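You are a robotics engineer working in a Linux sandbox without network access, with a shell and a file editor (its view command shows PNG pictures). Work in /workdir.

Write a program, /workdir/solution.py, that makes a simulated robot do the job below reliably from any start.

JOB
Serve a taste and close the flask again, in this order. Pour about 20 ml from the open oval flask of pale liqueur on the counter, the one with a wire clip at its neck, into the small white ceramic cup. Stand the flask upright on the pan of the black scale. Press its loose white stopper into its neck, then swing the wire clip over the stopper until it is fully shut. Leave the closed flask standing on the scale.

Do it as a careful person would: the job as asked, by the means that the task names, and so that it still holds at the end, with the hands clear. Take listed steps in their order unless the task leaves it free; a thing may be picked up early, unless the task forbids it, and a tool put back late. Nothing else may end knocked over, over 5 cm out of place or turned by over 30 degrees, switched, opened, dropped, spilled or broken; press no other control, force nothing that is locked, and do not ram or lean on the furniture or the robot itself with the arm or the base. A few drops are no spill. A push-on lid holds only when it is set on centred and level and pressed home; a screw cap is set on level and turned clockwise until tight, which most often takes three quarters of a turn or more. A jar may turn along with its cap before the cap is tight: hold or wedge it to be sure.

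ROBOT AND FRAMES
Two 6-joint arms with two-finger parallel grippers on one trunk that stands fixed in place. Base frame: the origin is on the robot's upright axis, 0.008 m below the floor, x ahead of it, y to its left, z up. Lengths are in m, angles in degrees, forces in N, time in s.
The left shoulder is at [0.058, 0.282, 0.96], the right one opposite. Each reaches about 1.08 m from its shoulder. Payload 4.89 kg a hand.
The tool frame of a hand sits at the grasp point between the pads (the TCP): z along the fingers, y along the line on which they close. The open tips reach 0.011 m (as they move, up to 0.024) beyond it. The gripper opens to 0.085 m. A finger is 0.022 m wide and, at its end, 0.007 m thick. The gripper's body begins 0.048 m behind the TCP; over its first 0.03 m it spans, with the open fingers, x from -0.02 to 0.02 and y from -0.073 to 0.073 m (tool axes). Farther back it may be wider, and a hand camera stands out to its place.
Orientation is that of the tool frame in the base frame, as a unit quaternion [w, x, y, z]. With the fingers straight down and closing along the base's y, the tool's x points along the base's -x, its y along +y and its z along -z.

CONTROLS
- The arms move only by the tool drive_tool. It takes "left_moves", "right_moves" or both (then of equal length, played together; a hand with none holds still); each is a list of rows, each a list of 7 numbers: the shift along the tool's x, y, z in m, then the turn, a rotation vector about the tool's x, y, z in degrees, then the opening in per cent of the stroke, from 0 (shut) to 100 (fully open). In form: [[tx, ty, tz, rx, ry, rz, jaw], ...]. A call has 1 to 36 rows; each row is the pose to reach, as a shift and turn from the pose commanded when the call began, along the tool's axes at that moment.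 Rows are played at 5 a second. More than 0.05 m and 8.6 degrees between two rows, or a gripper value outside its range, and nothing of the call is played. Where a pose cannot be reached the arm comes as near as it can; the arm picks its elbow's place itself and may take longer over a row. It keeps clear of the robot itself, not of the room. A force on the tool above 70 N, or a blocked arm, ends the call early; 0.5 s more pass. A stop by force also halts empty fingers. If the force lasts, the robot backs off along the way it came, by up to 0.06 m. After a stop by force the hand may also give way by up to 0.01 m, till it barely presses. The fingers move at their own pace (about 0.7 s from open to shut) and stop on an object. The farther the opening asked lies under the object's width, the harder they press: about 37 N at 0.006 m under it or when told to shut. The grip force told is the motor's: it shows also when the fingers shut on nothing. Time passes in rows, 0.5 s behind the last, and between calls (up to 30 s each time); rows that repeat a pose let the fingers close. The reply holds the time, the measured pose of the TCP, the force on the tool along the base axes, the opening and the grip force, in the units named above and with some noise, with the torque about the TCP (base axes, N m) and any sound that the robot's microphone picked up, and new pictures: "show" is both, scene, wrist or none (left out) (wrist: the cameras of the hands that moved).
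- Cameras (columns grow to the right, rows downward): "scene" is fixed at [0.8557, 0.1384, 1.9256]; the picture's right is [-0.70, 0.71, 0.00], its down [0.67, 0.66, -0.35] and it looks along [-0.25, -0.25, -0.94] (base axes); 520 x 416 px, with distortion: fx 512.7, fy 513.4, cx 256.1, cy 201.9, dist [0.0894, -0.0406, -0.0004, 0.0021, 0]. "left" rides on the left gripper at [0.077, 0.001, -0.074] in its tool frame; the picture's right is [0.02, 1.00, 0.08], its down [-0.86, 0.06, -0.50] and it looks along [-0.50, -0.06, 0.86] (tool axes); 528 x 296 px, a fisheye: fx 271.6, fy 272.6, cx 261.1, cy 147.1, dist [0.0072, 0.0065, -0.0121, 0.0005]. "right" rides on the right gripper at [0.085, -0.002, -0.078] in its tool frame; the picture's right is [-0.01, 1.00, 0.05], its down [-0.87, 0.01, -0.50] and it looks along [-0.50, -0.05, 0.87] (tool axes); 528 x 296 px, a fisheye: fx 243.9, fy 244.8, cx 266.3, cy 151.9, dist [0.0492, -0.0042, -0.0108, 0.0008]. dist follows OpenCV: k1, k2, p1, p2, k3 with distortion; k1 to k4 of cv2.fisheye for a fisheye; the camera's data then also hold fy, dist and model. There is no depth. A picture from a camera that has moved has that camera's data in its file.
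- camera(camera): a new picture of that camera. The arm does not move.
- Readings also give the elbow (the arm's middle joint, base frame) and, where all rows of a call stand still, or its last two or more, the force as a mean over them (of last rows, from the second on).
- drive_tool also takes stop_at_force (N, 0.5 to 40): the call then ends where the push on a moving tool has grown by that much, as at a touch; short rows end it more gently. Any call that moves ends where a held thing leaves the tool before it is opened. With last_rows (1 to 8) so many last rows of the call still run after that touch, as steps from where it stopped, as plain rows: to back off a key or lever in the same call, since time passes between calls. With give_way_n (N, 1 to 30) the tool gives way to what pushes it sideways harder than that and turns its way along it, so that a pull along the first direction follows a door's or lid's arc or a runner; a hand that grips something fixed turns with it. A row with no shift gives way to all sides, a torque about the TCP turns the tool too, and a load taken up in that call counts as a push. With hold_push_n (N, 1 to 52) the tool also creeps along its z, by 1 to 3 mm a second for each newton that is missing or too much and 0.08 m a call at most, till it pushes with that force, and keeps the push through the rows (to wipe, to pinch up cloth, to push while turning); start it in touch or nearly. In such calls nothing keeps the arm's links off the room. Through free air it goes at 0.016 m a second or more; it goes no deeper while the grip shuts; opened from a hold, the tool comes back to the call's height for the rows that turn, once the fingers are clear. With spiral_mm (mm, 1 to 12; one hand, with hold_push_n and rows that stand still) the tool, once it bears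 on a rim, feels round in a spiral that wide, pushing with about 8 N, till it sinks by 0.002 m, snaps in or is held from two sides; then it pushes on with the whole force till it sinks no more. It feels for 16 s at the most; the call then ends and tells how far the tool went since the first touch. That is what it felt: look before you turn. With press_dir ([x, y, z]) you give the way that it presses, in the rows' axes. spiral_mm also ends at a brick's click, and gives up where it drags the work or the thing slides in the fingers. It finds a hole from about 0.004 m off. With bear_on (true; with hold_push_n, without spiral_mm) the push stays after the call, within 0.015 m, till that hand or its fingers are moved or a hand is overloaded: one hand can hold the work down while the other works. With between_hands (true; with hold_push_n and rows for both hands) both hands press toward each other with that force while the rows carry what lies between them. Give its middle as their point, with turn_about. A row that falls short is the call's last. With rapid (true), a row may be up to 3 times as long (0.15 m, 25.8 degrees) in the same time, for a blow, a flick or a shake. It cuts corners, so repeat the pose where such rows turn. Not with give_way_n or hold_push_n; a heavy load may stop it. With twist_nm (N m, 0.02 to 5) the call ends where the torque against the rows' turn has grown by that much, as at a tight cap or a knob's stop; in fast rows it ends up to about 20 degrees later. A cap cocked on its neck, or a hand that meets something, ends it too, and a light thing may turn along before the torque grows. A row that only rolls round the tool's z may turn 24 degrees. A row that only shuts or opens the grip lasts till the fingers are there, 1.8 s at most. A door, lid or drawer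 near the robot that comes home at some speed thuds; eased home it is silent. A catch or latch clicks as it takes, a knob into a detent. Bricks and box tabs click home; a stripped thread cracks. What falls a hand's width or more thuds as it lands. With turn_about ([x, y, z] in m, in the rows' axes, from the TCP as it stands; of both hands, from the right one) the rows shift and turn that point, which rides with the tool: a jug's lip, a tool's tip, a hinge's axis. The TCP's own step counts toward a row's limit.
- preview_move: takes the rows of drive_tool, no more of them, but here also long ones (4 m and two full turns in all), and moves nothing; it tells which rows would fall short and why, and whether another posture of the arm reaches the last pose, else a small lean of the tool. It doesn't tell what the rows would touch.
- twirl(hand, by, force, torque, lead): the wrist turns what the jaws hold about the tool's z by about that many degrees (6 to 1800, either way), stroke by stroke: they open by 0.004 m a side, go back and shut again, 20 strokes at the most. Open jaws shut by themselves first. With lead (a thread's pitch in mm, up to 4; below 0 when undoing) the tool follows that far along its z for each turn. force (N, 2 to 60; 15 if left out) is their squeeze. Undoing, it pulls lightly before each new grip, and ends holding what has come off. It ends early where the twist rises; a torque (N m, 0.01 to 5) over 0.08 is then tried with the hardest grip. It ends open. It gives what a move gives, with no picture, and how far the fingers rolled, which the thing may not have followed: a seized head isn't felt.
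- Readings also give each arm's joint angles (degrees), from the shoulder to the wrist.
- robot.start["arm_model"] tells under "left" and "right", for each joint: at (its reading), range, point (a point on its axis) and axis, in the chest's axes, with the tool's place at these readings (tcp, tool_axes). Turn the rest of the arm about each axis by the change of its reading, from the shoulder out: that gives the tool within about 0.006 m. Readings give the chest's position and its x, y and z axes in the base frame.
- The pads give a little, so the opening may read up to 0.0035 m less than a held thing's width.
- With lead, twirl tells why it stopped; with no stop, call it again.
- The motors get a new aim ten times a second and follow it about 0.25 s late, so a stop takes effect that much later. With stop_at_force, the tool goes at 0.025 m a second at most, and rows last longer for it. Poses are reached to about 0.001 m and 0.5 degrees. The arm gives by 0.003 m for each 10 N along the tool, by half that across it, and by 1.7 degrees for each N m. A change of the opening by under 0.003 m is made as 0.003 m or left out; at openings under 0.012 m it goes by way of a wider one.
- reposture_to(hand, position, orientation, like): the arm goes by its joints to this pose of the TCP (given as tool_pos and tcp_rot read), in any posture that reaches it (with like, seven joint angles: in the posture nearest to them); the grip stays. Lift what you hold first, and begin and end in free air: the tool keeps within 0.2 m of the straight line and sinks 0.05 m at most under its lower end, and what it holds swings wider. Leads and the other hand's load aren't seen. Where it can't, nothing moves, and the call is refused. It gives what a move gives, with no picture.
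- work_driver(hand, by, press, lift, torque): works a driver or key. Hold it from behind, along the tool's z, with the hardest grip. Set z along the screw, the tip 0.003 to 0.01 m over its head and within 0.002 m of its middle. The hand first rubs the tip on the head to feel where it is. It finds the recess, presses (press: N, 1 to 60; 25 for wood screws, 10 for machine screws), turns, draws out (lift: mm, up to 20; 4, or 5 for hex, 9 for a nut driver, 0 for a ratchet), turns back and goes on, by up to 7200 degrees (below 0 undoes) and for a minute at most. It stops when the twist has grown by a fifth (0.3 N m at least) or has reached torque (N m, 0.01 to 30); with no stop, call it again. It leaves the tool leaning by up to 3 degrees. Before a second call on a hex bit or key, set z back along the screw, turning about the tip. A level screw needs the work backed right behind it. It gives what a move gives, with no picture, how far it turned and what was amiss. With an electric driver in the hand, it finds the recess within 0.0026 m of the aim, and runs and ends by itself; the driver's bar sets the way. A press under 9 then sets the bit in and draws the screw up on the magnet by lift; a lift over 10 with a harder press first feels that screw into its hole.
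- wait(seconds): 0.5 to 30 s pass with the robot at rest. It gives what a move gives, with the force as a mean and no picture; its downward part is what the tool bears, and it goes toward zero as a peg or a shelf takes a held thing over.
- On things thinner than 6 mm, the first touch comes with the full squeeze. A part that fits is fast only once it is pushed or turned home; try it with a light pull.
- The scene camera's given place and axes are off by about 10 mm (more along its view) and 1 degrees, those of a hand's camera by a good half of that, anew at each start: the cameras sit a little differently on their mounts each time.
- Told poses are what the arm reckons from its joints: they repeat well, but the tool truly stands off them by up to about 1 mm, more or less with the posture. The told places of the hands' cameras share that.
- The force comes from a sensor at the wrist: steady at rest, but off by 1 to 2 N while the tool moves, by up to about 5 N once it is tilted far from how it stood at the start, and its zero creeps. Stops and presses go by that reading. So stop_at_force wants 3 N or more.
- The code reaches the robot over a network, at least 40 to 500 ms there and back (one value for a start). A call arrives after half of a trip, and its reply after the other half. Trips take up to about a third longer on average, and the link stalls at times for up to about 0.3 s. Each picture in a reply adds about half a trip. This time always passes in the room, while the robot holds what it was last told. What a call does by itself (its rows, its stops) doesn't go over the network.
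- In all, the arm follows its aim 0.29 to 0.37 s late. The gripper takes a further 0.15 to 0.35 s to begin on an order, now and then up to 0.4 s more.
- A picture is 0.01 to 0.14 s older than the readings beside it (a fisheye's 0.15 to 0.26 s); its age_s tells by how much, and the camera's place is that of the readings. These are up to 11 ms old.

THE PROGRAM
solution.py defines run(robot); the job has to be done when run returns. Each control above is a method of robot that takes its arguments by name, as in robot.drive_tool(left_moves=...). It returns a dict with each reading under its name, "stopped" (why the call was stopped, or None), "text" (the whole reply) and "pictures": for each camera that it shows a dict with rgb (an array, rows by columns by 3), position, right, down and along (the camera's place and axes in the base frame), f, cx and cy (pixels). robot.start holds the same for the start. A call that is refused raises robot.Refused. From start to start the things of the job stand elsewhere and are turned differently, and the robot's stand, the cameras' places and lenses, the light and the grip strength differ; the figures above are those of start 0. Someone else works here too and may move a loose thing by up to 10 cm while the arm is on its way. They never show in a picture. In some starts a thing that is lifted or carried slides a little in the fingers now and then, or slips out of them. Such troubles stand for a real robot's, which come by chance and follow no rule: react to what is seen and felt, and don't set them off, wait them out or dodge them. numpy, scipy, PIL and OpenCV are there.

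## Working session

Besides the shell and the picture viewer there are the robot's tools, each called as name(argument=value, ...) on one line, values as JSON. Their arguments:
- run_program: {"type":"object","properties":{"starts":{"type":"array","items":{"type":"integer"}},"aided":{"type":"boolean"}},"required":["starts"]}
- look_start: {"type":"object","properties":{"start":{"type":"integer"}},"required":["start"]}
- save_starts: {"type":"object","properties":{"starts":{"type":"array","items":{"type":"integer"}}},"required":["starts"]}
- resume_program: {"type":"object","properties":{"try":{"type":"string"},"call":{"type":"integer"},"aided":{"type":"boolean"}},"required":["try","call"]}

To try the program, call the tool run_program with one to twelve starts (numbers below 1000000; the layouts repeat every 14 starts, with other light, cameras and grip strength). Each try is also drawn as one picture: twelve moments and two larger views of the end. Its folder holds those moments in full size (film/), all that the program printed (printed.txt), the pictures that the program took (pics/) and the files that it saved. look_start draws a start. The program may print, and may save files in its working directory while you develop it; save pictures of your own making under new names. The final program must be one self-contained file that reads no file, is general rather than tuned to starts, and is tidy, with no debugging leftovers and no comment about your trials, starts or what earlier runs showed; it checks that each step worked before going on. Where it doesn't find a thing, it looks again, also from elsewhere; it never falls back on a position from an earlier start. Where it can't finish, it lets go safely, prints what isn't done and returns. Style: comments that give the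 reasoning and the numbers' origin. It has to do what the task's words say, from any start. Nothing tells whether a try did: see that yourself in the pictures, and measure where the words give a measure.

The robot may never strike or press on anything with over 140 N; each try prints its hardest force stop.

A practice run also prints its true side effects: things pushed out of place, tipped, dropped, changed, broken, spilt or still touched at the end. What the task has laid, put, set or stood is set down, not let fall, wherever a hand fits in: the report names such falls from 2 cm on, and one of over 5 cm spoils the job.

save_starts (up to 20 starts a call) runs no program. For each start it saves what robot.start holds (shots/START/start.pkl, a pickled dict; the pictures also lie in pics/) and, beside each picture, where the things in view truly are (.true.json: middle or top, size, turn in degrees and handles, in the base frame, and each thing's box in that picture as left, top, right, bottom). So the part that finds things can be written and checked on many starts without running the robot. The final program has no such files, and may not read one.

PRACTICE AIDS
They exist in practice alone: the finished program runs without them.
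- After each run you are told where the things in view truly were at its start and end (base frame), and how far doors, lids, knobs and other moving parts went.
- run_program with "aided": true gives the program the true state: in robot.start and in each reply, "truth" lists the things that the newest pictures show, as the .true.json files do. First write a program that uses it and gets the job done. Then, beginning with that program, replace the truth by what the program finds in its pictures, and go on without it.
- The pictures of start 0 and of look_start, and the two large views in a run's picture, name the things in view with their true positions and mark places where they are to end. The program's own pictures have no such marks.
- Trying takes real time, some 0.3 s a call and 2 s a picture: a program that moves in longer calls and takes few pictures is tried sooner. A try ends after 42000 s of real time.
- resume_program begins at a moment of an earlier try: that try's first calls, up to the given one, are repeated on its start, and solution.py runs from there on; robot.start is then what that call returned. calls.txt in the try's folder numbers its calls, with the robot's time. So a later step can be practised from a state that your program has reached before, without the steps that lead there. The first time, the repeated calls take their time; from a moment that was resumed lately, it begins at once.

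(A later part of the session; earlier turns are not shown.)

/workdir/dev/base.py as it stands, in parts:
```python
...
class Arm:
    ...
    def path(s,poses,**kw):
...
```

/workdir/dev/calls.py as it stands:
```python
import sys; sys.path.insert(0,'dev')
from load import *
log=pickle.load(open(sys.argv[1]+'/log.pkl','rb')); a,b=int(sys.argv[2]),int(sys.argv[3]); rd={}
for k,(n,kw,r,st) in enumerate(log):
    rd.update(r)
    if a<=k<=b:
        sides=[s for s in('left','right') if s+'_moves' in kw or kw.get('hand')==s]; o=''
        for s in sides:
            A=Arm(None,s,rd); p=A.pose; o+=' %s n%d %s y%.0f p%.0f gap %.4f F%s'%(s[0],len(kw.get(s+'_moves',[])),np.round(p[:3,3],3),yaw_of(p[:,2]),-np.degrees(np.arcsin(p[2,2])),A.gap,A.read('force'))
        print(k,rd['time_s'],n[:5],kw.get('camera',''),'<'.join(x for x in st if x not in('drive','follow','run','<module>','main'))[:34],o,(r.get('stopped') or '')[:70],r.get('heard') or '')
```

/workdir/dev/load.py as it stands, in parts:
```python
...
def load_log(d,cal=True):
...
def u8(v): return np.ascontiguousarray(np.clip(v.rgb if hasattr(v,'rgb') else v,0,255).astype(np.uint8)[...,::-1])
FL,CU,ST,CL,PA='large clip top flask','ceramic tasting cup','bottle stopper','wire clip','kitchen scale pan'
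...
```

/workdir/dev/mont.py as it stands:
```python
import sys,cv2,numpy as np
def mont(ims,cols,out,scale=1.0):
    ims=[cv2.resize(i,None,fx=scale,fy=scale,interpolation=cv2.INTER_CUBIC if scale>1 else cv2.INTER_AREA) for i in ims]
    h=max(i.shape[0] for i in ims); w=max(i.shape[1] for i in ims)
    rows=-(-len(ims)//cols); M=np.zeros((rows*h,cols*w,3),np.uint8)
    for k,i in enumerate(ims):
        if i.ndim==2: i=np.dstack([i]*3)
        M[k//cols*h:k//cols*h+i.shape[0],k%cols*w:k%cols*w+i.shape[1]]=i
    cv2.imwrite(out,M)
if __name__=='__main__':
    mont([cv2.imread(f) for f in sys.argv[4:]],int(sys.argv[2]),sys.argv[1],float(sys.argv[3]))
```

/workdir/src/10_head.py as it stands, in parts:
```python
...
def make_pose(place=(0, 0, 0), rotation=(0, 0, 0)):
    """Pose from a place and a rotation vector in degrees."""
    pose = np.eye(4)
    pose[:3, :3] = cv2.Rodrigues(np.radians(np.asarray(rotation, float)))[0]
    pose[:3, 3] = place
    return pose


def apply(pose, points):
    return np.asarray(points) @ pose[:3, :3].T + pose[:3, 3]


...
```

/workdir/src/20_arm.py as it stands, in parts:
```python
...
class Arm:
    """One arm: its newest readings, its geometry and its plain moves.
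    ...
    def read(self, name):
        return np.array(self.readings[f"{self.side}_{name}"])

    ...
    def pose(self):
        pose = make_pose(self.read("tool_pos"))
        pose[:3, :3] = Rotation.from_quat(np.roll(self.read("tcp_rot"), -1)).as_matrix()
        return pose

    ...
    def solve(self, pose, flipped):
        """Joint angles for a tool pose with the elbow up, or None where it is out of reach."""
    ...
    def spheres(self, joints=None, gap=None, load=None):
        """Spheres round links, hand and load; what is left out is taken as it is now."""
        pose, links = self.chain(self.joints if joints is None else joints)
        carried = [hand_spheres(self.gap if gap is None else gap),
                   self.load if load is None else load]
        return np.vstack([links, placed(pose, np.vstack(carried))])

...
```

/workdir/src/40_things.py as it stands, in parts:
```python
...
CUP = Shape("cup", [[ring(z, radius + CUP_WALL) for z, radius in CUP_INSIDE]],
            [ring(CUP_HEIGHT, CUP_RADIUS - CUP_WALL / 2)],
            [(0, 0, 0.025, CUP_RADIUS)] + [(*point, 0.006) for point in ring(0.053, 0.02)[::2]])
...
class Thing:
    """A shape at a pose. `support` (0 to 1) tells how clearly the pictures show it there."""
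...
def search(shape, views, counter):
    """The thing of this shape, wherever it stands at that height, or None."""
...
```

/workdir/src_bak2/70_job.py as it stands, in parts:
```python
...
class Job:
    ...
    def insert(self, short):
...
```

```bash
cd /workdir && cat > dev/brief.py <<'E'
import sys,re
for d in sys.argv[1:]:
    L=open(d+'/debug.txt').read().split('\n'); print('==',d)
    cups=[l.split() for l in L if re.match(r'\d+ cup ',l)]
    print('  cup',' '.join('%s@%s'%(c[2],c[4]) for i,c in enumerate(cups) if float(c[2])>0 or (i+1<len(cups) and float(cups[i+1][2])>0) or any(float(x[2])>0 for x in cups[:i])))
    print('  clip',[tuple(l.split()[2:4]) for l in L if re.match(r'\d+ clip ',l)])
    for i,l in enumerate(L):
        m=re.search(r'err \[(.*?)\]',l); s=re.search(r'sup (\S+)',l)
        big=m and max(abs(float(x)) for x in m.group(1).split())>3.5 and 'scale' not in l
        if 'RAISED' in l or ('EVENT' in l and not re.search("snap|click",l)) or big or (s and float(s.group(1))<0.17) or (i+1<len(L) and 'RAISED' in L[i+1]): print('  ',l[:135])
E
python dev/brief.py runs/023_*; python - <<'E'
import sys; sys.path.insert(0,'dev')
from load import *
log=pickle.load(open('runs/023_start21/log.pkl','rb')); last={}
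for k,(n,kw,r,st) in enumerate(log):
    for t in r.get('truth') or []:
        if t['name'] in(CU,ST) and t['centre']!=last.get(t['name']): print(k,st[:3],t['name'],t['centre'],t['yaw'],t['tilt']); last[t['name']]=t['centre']
E
```

```text
== runs/023_start15
  cup 1.7@56.0 1.7@56.6 1.7@58.2 1.7@61.9 1.7@65.5 1.7@69.3 1.7@71.0 1.7@74.5 0.0@78.5 3.4@80.6 6.3@82.2 9.1@84.2 18.6@86.0 24.7@83.4 24.7@0.2
  clip [('85', '85.0'), ('6', '5.6'), ('0', '0.0')]
   44 track_flask flask sup 0.18 moved 18.6 6.8 err [2.7 2.9 3.8] tilt 53.4/56
   115 track_flask flask sup 0.10 moved 13.2 6.9 err [ 3.3 -2.8 31.2] tilt 6.9/7 yaw -3.6
   124 confirm flask sup 0.39 moved 13.3 1.7 err [ 0.3 -0.3 -0.3] tilt 0.0/0 yaw 0.5
   124 stand RAISED Trouble('the flask is not where it was')
== runs/023_start16
  cup 0.0@77.4 1.7@79.7 5.0@82.3 10.9@83.8 19.2@84.4 20.7@81.7 20.7@0.3
  clip [('85', '85.0'), ('5', '5.6'), ('0', '0.0')]
   46 track_flask flask sup 0.31 moved 2.6 2.6 err [ 4.  -2.4  2.9] tilt 57.5/59
   48 track_flask flask sup 0.24 moved 7.9 2.3 err [ 4.3 -2.7  2.5] tilt 59.6/61
== runs/023_start18
  cup 
  clip []
   29 confirm flask sup 0.21 moved 6.4 6.9 err [ 1.3 -6.8  1. ] tilt 0.0/0 yaw 5.5
   29 pour RAISED Trouble('the flask is not where it was')
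   44 EVENT ['travel', 'lift_flask'] None stopped in row 30 (right hand): the arm was blocked; the commanded pose is now the measured one
   44 pour RAISED Trouble('a move of the right hand ended early (stopped in row 30 (right hand): the arm was blocked; the commanded pose i
   48 EVENT ['travel', 'lift_flask'] None stopped in row 30 (right hand): the arm was blocked (hand on something outside); the commanded p
   48 pour RAISED Trouble('a move of the right hand ended early (stopped in row 30 (right hand): the arm was blocked (hand on something ou
   54 confirm flask sup 0.24 moved 9.0 0.2 err [ 2.4 -9.9  1.5] tilt 0.0/0 yaw 0.2
   54 pour RAISED Trouble('the flask is not where it was')
   55 EVENT ['move', 'withdraw'] None stopped in row 2 (right hand): the arm was blocked (hand on something outside); the commanded pose i
   55 recover RAISED Trouble('a move of the right hand ended early (stopped in row 2 (right hand): the arm was blocked (hand on something 
   57 EVENT ['travel', 'lift_flask'] None stopped in row 2 (right hand): the arm was blocked (hand on something outside); the commanded po
   57 pour RAISED Trouble('a move of the right hand ended early (stopped in row 2 (right hand): the arm was blocked (hand on something out
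== runs/023_start21
  cup 0.0@55.9 1.7@58.6 0.0@60.9 1.7@63.4 0.0@66.0 0.0@68.1 0.0@70.5 0.0@73.2 1.7@75.6 0.0@78.0 0.0@80.5 5.3@82.7 9.9@83.4 18.0@84.2 22.5@82.4 21.3@0.3
  clip [('98', '85.0'), ('5', '5.5'), ('2', '0.0')]
   152 EVENT ['move', 'nudge'] None stopped in row 2 (right hand): the held thing left the tool; the commanded pose is now the measured on
   157 shut_clip RAISED Trouble('a move of the right hand ended early (stopped in row 2 (right hand): the held thing left the tool; the co
   177 flask_held flask sup 0.39 moved 12.9 3.8 err [-9.5 -0.  -0.8] tilt 3.3/0 yaw -0.1
0 [] ceramic tasting cup [0.683, 0.26, 0.885] 57.0 0
6 ['drive', 'follow', 'move'] bottle stopper [0.867, -0.042, 0.864] -143.0 0
33 ['drive', 'follow', 'move'] ceramic tasting cup [0.683, 0.252, 0.888] 56.0 14
34 ['drive', 'grip', 'clasp'] ceramic tasting cup [0.684, 0.252, 0.888] 56.0 14
36 ['drive', 'follow', 'move'] ceramic tasting cup [0.686, 0.26, 0.885] 54.0 0
76 ['drive', 'follow', 'travel'] ceramic tasting cup [0.745, 0.228, 0.885] 94.0 0
104 ['drive', 'grip', 'clasp'] bottle stopper [0.868, -0.042, 0.864] -143.0 0
105 ['drive', 'follow', 'move'] bottle stopper [0.867, -0.042, 0.904] -144.0 0
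106 ['drive', 'follow', 'travel'] bottle stopper [0.844, -0.22, 1.098] -146.0 1
118 ['drive', 'follow', 'move'] bottle stopper [0.867, -0.2, 1.084] -143.0 1
119 ['drive', 'follow', 'move'] bottle stopper [0.867, -0.2, 1.065] -143.0 0
120 ['drive', 'press_stopper', 'plug'] bottle stopper [0.872, -0.198, 1.058] -143.0 1
123 ['drive', 'grip', 'flask_held'] bottle stopper [0.873, -0.196, 1.058] -143.0 0
124 ['drive', 'grip', 'flask_held'] bottle stopper [0.874, -0.196, 1.058] -143.0 0
135 ['drive', 'grip', 'clasp'] bottle stopper [0.873, -0.196, 1.058] -143.0 0
143 ['drive', 'grip', 'clasp'] bottle stopper [0.874, -0.196, 1.058] -143.0 0
144 ['drive', 'follow', 'move'] bottle stopper [0.874, -0.196, 1.06] -143.0 0
146 ['drive', 'follow', 'move'] bottle stopper [0.874, -0.196, 1.061] -143.0 1
147 ['drive', 'follow', 'move'] bottle stopper [0.874, -0.196, 1.062] -143.0 1
148 ['drive', 'follow', 'move'] bottle stopper [0.875, -0.195, 1.062] -143.0 1
150 ['drive', 'follow', 'move'] bottle stopper [0.876, -0.194, 1.062] -143.0 0
151 ['drive', 'follow', 'move'] bottle stopper [0.877, -0.193, 1.062] -143.0 0
152 ['drive', 'follow', 'move'] bottle stopper [0.874, -0.197, 1.058] -144.0 0
155 ['drive', 'grip', 'flask_held'] bottle stopper [0.874, -0.196, 1.058] -144.0 0
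183 ['advance', 'press_clip', 'shut_clip'] bottle stopper [0.873, -0.196, 1.058] -144.0 0
184 ['advance', 'press_clip', 'shut_clip'] bottle stopper [0.873, -0.197, 1.058] -144.0 0
187 ['advance', 'press_clip', 'shut_clip'] bottle stopper [0.874, -0.197, 1.058] -144.0 0
190 ['drive', 'grip', 'flask_held'] bottle stopper [0.873, -0.197, 1.058] -144.0 0
```

```bash
cd /workdir && python dev/calls.py runs/023_start21 27 40 | cut -c1-130; python dev/calls.py runs/023_start21 72 77 | cut -c1-130; python dev/calls.py runs/023_start18 26 55 | grep -v camer| cut -c1-140; python - <<'E'
import sys; sys.path.insert(0,'dev')
from load import *
ims=[]
for d,ks in(('runs/023_start21',(31,32,39,74)),('runs/023_start18',(28,29,53,54))):
    views,cams,h,truth,log=load_log(d)
    ims+=[cv2.resize(u8(v),(400,260),interpolation=cv2.INTER_AREA) for v in views if v.k in ks]
    if '18' in d: print([ (t['name'],t.get('centre'),t.get('size')) for t in truth.values() if t.get('centre') and t['centre'][0]<1.15 and t['centre'][2]>0.88])
mont(ims,4,'pics/m.png')
E
```

```text
27 73.5 drive  travel<lift_flask<take_flask<pour<  l n13 [0.655 0.253 0.972] y-82 p18 gap 0.0704 F[ 0.3 -0.1  2.3]  
28 73.5 camer left look<confirm<lift_flask<take_flask   
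29 73.5 camer scene look<confirm<lift_flask<take_flask   
30 76.3 drive  move<lift_flask<take_flask<pour<su  l n6 [0.662 0.198 0.952] y-84 p18 gap 0.0704 F[0.8 0.2 2.4]  
31 76.3 camer left look<confirm<lift_flask<take_flask   
32 76.3 camer scene look<confirm<lift_flask<take_flask   
33 78.9 drive  move<lift_flask<take_flask<pour<su  l n6 [0.668 0.141 0.936] y-83 p19 gap 0.0704 F[-1.7  0.   9.9]  
34 80.9 drive  grip<clasp<lift_flask<take_flask<p  l n3 [0.668 0.141 0.935] y-83 p19 gap 0.0424 F[-1.5  0.   9.2]  
35 82.7 drive  grip<clasp<lift_flask<take_flask<p  l n3 [0.668 0.141 0.935] y-83 p19 gap 0.0336 F[-0.5 -0.4  9.6]  
36 85.3 drive  move<nudge<lift_flask<take_flask<p  l n9 [0.669 0.141 0.974] y-84 p18 gap 0.0336 F[ 0.7 -0.5 -1.1]  
37 88.8 drive  travel<pour<succeeds<_main  l n12 [0.58  0.24  0.989] y-55 p18 gap 0.0336 F[ 2.4  0.  -1. ]  
38 90.2 drive  grip<pour<succeeds<_main  r n3 [ 0.48  -0.319  1.2  ] y25 p25 gap 0.0852 F[0.7 1.9 2.2]  
39 95.4 drive  travel<pour<succeeds<_main  r n22 [0.691 0.182 0.982] y113 p41 gap 0.0852 F[-0.6 -1.2  1.3]  
40 95.4 camer right look<confirm<pour<succeeds<_main   
72 166.5 drive  fill_cup<pour<succeeds<_main  l n7 [0.578 0.241 0.933] y-87 p30 gap 0.0336 F[ 0.2  0.  -0.9]  
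73 172.1 drive  move<fill_cup<pour<succeeds<_main  l n24 [0.585 0.242 0.99 ] y-55 p18 gap 0.0336 F[ 1.5  0.3 -0.3]  
74 172.1 camer right look<pour<succeeds<_main<_run_code   
75 177.9 drive  travel<set_flask_down<stand<succee  r n22 [ 0.48 -0.32  1.2 ] y25 p25 gap 0.0852 F[0.7 1.5 2.1]  
76 185.9 drive  travel<set_flask_down<stand<succee  l n36 [ 0.87  -0.194  0.991] y-52 p18 gap 0.0336 F[2.  0.3 0.1]  
77 187.3 drive  travel<set_flask_down<stand<succee  l n3 [ 0.872 -0.196  0.993] y-52 p18 gap 0.0336 F[1.6 0.5 0.1]  
26 72.7 drive  grip<lift_flask<take_flask<pour<su  r n3 [ 0.48  -0.319  1.199] y25 p25 gap 0.0703 F[ 2.3 -0.9  1.8]  
27 77.1 drive  travel<lift_flask<take_flask<pour<  r n18 [ 0.863 -0.195  0.966] y94 p18 gap 0.0703 F[4.7 3.1 2.9]  
30 79.9 drive  move<withdraw<recover<succeeds<_ma  r n7 [ 0.867 -0.271  0.991] y93 p18 gap 0.0703 F[4.6 3.5 2.8]  
31 82.6 drive  move<withdraw<recover<succeeds<_ma  r n9 [ 0.867 -0.271  1.091] y93 p18 gap 0.0703 F[4.5 3.3 2.8]  
32 86.6 drive  travel<withdraw<recover<succeeds<_  r n16 [ 0.48  -0.321  1.199] y25 p25 gap 0.0703 F[ 2.6 -1.3  1. ]  
34 89.5 drive  travel<look_round<find_missing<rec  r n8 [ 0.642 -0.254  1.112] y40 p22 gap 0.0703 F[ 3.2 -0.1  1.9]  
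36 93.4 drive  travel<look_round<find_missing<rec  r n14 [0.636 0.044 1.144] y-8 p41 gap 0.0703 F[ 1.1 -2.8 -0.2]  
38 96.8 drive  travel<look_round<find_missing<rec  r n11 [ 0.749 -0.126  1.12 ] y46 p57 gap 0.0703 F[1.4 0.1 1.4]  
40 101.2 drive  travel<look_round<find_missing<rec  r n16 [ 0.867 -0.346  1.125] y82 p27 gap 0.0703 F[3.8 2.4 2.6]  
42 105.5 drive  travel<find_missing<recover<succee  r n16 [ 0.48 -0.32  1.2 ] y25 p25 gap 0.0703 F[ 2.9 -1.1  1.1]  
43 116.4 drive  grip<lift_flask<take_flask<pour<su  r n3 [ 0.48 -0.32  1.2 ] y25 p25 gap 0.0703 F[ 2.9 -1.1  1.3]  
44 123.1 drive  travel<lift_flask<take_flask<pour<  r n30 [ 0.866 -0.198  0.958] y95 p11 gap 0.0703 F[5.3 3.6 5. ] stopped in row 30 (right 
45 125.4 drive  move<withdraw<recover<succeeds<_ma  r n7 [ 0.874 -0.276  0.972] y95 p11 gap 0.0703 F[5.5 4.  2.8]  
46 129.8 drive  travel<withdraw<recover<succeeds<_  r n18 [ 0.48 -0.32  1.2 ] y25 p25 gap 0.0703 F[ 3.1 -1.   1.3]  
47 137.8 drive  grip<lift_flask<take_flask<pour<su  r n3 [ 0.48 -0.32  1.2 ] y25 p25 gap 0.0703 F[ 3.  -1.1  1.4]  
48 144.6 drive  travel<lift_flask<take_flask<pour<  r n30 [ 0.867 -0.199  0.955] y95 p11 gap 0.0703 F[5.3 3.1 3.3] stopped in row 30 (right 
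49 146.9 drive  move<withdraw<recover<succeeds<_ma  r n7 [ 0.874 -0.278  0.969] y95 p11 gap 0.0703 F[5.2 4.2 3.3]  
50 151.3 drive  travel<withdraw<recover<succeeds<_  r n18 [ 0.48 -0.32  1.2 ] y25 p25 gap 0.0703 F[ 3.1 -0.8  1.4]  
51 159.8 drive  grip<lift_flask<take_flask<pour<su  r n3 [ 0.48 -0.32  1.2 ] y25 p25 gap 0.0703 F[ 3.1 -0.9  1.3]  
52 166.7 drive  travel<lift_flask<take_flask<pour<  r n30 [ 0.868 -0.199  0.955] y95 p10 gap 0.0703 F[5.6 3.4 7.1]  
55 168.3 drive  move<withdraw<recover<succeeds<_ma  r n7 [ 0.867 -0.199  0.953] y95 p10 gap 0.0703 F[5.3 3.4 5.3] stopped in row 2 (right ha
[('large clip top flask', [0.856, -0.079, 0.941], [0.071, 0.034, 0.182]), ('wire clip', [0.882, -0.077, 1.008], None), ('screw cap', [0.857, -0.713, 1.01], [0.032, 0.032, 0.017]), ('limoncello tasting bottle', [0.945, 0.512, 0.961], [0.046, 0.046, 0.222]), ('box lid', [1.119, 0.179, 0.947], [0.139, 0.139, 0.052]), ('gift box', [1.119, 0.179, 0.898], [0.131, 0.131, 0.097]), ('funnel', [0.929, -0.446, 0.912], [0.115, 0.115, 0.125]), ('measuring jug', [1.094, -0.389, 0.922], [0.173, 0.12, 0.145]), ('rubber stamp', [1.116, 0.037, 0.889], [0.062, 0.032, 0.078]), ('empty refill bottle', [0.857, -0.713, 0.932], [0.062, 0.062, 0.165])]
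```

View /workdir/pics/m.png

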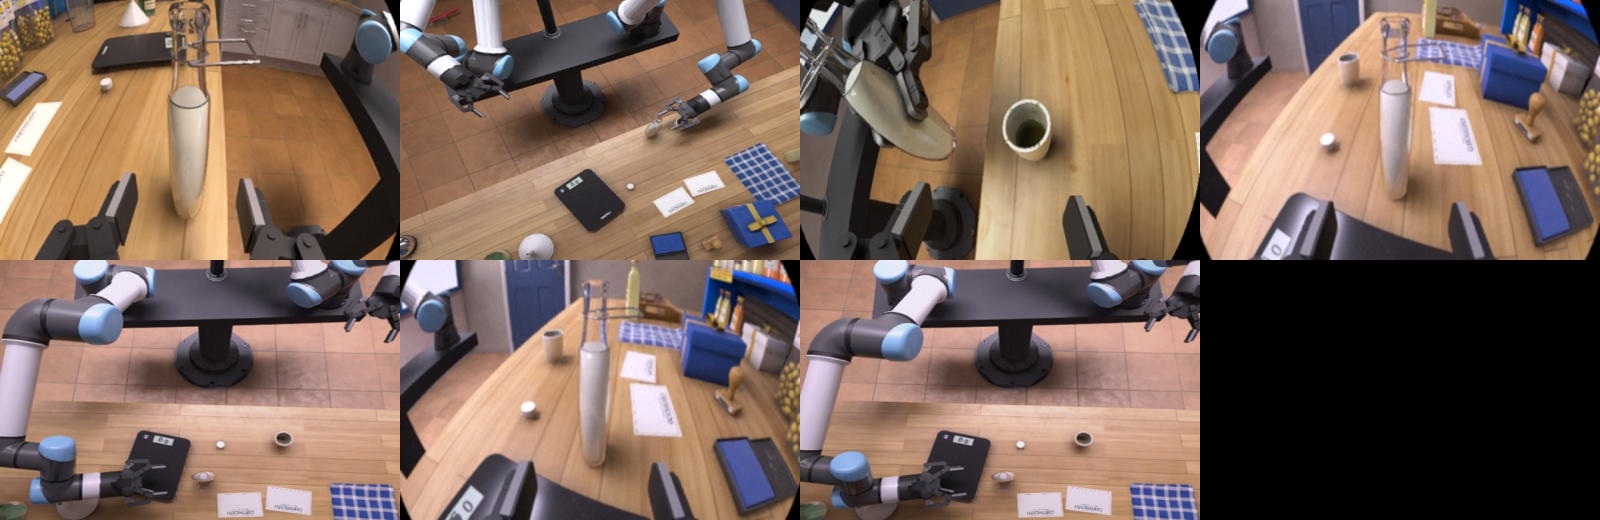

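```bash
cd /workdir && cat > dev/t_slip.py <<'E'
import sys; sys.path.insert(0,'dev')
from load import *
for d in sys.argv[1:]:
    log=pickle.load(open(d+'/log.pkl','rb')); rd={}; last={}; out=[]
    for k,(n,kw,r,st) in enumerate(log):
        rd.update(r)
        if n!='drive_tool': continue
        for t in r.get('truth') or []:
            for s in('left','right'):
                A=Arm(None,s,rd)
                if t['name'] in(FL,ST):
                    p=apply(np.linalg.inv(A.pose),t['centre']); key=(s,t['name'])
                    if A.read('grip_force')>20 and np.linalg.norm(p)<0.05 and abs(A.gap-(0.033 if t['name']==FL else 0.0235))<0.004:
                        if key in last and np.linalg.norm(p-last[key])>0.0022: out.append('%d:%s %s %s'%(k,t['name'][-5:],[x for x in st if x not in('drive','follow','move')][0],np.round(A.pose[:3,:3]@(p-last[key])*1000).astype(int)))
                        last[key]=p
                    else: last.pop(key,None)
    print(d,'; '.join(out))
E
python dev/t_slip.py runs/023_start15 runs/023_start16 runs/023_start21 runs/019_start15; grep track runs/023_start15/debug.txt | tail -6 | cut -c1-100; python - <<'E'
import sys; sys.path.insert(0,'dev')
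from load import *
views,cams,h,truth,log=load_log('runs/023_start21'); rd={}
cup=Thing(CUP,make_pose((0.683,0.26,0.856)))
for k,(n,kw,r,st) in enumerate(log):
    if k==76:
        A=Arm(None,'left',rd); P=A.pose
        for row in kw['left_moves'][:30:3]:
            j=A.solve(P@make_pose(row[:3],row[3:6]),A.flipped); S=A.spheres(j); D=(cdist(S[:,:3],cup.spheres()[:,:3])-S[:,3:]-cup.spheres()[:,3]).min(1); print(D.argmin(),'%.3f'%D.min(),end='; ')
    rd.update(r)
    if k in(30,34): 
        A=Arm(None,'left',rd); S=A.spheres(); D=(cdist(S[:,:3],cup.spheres()[:,:3])-S[:,3:]-cup.spheres()[:,3]).min(1)
        print(k,rd['left_force'],rd['left_ft_torque'],A.joints,D.argmin(),D.min())
ims=[]
for d,ks in(('runs/023_start21',(39,78,80)),('runs/023_start16',(40,41,42,84,85,86,87,88))):
  views,cams,h,truth,log=load_log(d)
  for v in views:
    if v.k in ks and v.name!='scene':
        A=Arm(None,'left' if v.name=='right' else 'right',v.rd); im=cv2.resize(u8(255*(v.rgb/255)**0.6),None,fx=1.5,fy=1.5)
        m=cv2.resize(v.clear,None,fx=1.5,fy=1.5)>0.5; im[cv2.morphologyEx(m.astype(np.uint8),cv2.MORPH_GRADIENT,np.ones((2,2)))>0]=(0,0,255); ims.append(im)
mont(ims[:4],2,'pics/m.png')
E
```

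```text
runs/023_start15 37:flask nudge [  0   0 -24]; 47:flask fill_cup [-4 -1 -3]; 53:flask fill_cup [-3 -1 -1]; 75:flask travel [ 0  0 -3]; 106:flask nudge [ -1   0 -22]; 107:flask travel [-6  3 -9]; 108:flask travel [ 0  1 -5]
runs/023_start16 
runs/023_start21 
runs/019_start15 
62 track_flask flask sup 0.35 moved 4.7 1.4 err [-0.7  0.8  0.6] tilt 80.1/80
64 track_flask flask sup 0.35 moved 3.6 0.3 err [-0.2 -0.5  0.2] tilt 82.1/82
66 track_flask flask sup 0.39 moved 1.2 0.0 err [-0.1  0.   0.2] tilt 84.2/84
68 track_flask flask sup 0.38 moved 0.4 0.3 err [-0.1 -0.2  0.3] tilt 85.8/85
83 track_flask flask sup 0.27 moved 3.2 0.7 err [ 0.7 -0.  -0. ] tilt 0.7/1 yaw -0.2
115 track_flask flask sup 0.10 moved 13.2 6.9 err [ 3.3 -2.8 31.2] tilt 6.9/7 yaw -3.6
30 [0.8, 0.2, 2.4] [0.34, 0.06, -0.16] [-14.1  26.5 107.9 111.4  19.6  65.6] 27 0.029876857740469158
34 [-1.5, 0.0, 9.2] [0.98, 0.15, 0.06] [ -8.2  31.1 109.4 136.2  19.   85.4] 28 0.016361123099880234
22 0.077; 22 0.074; 22 0.074; 25 0.075; 26 0.081; 28 0.099; 11 0.071; 3 0.028; 3 0.010; 10 0.016; 
```

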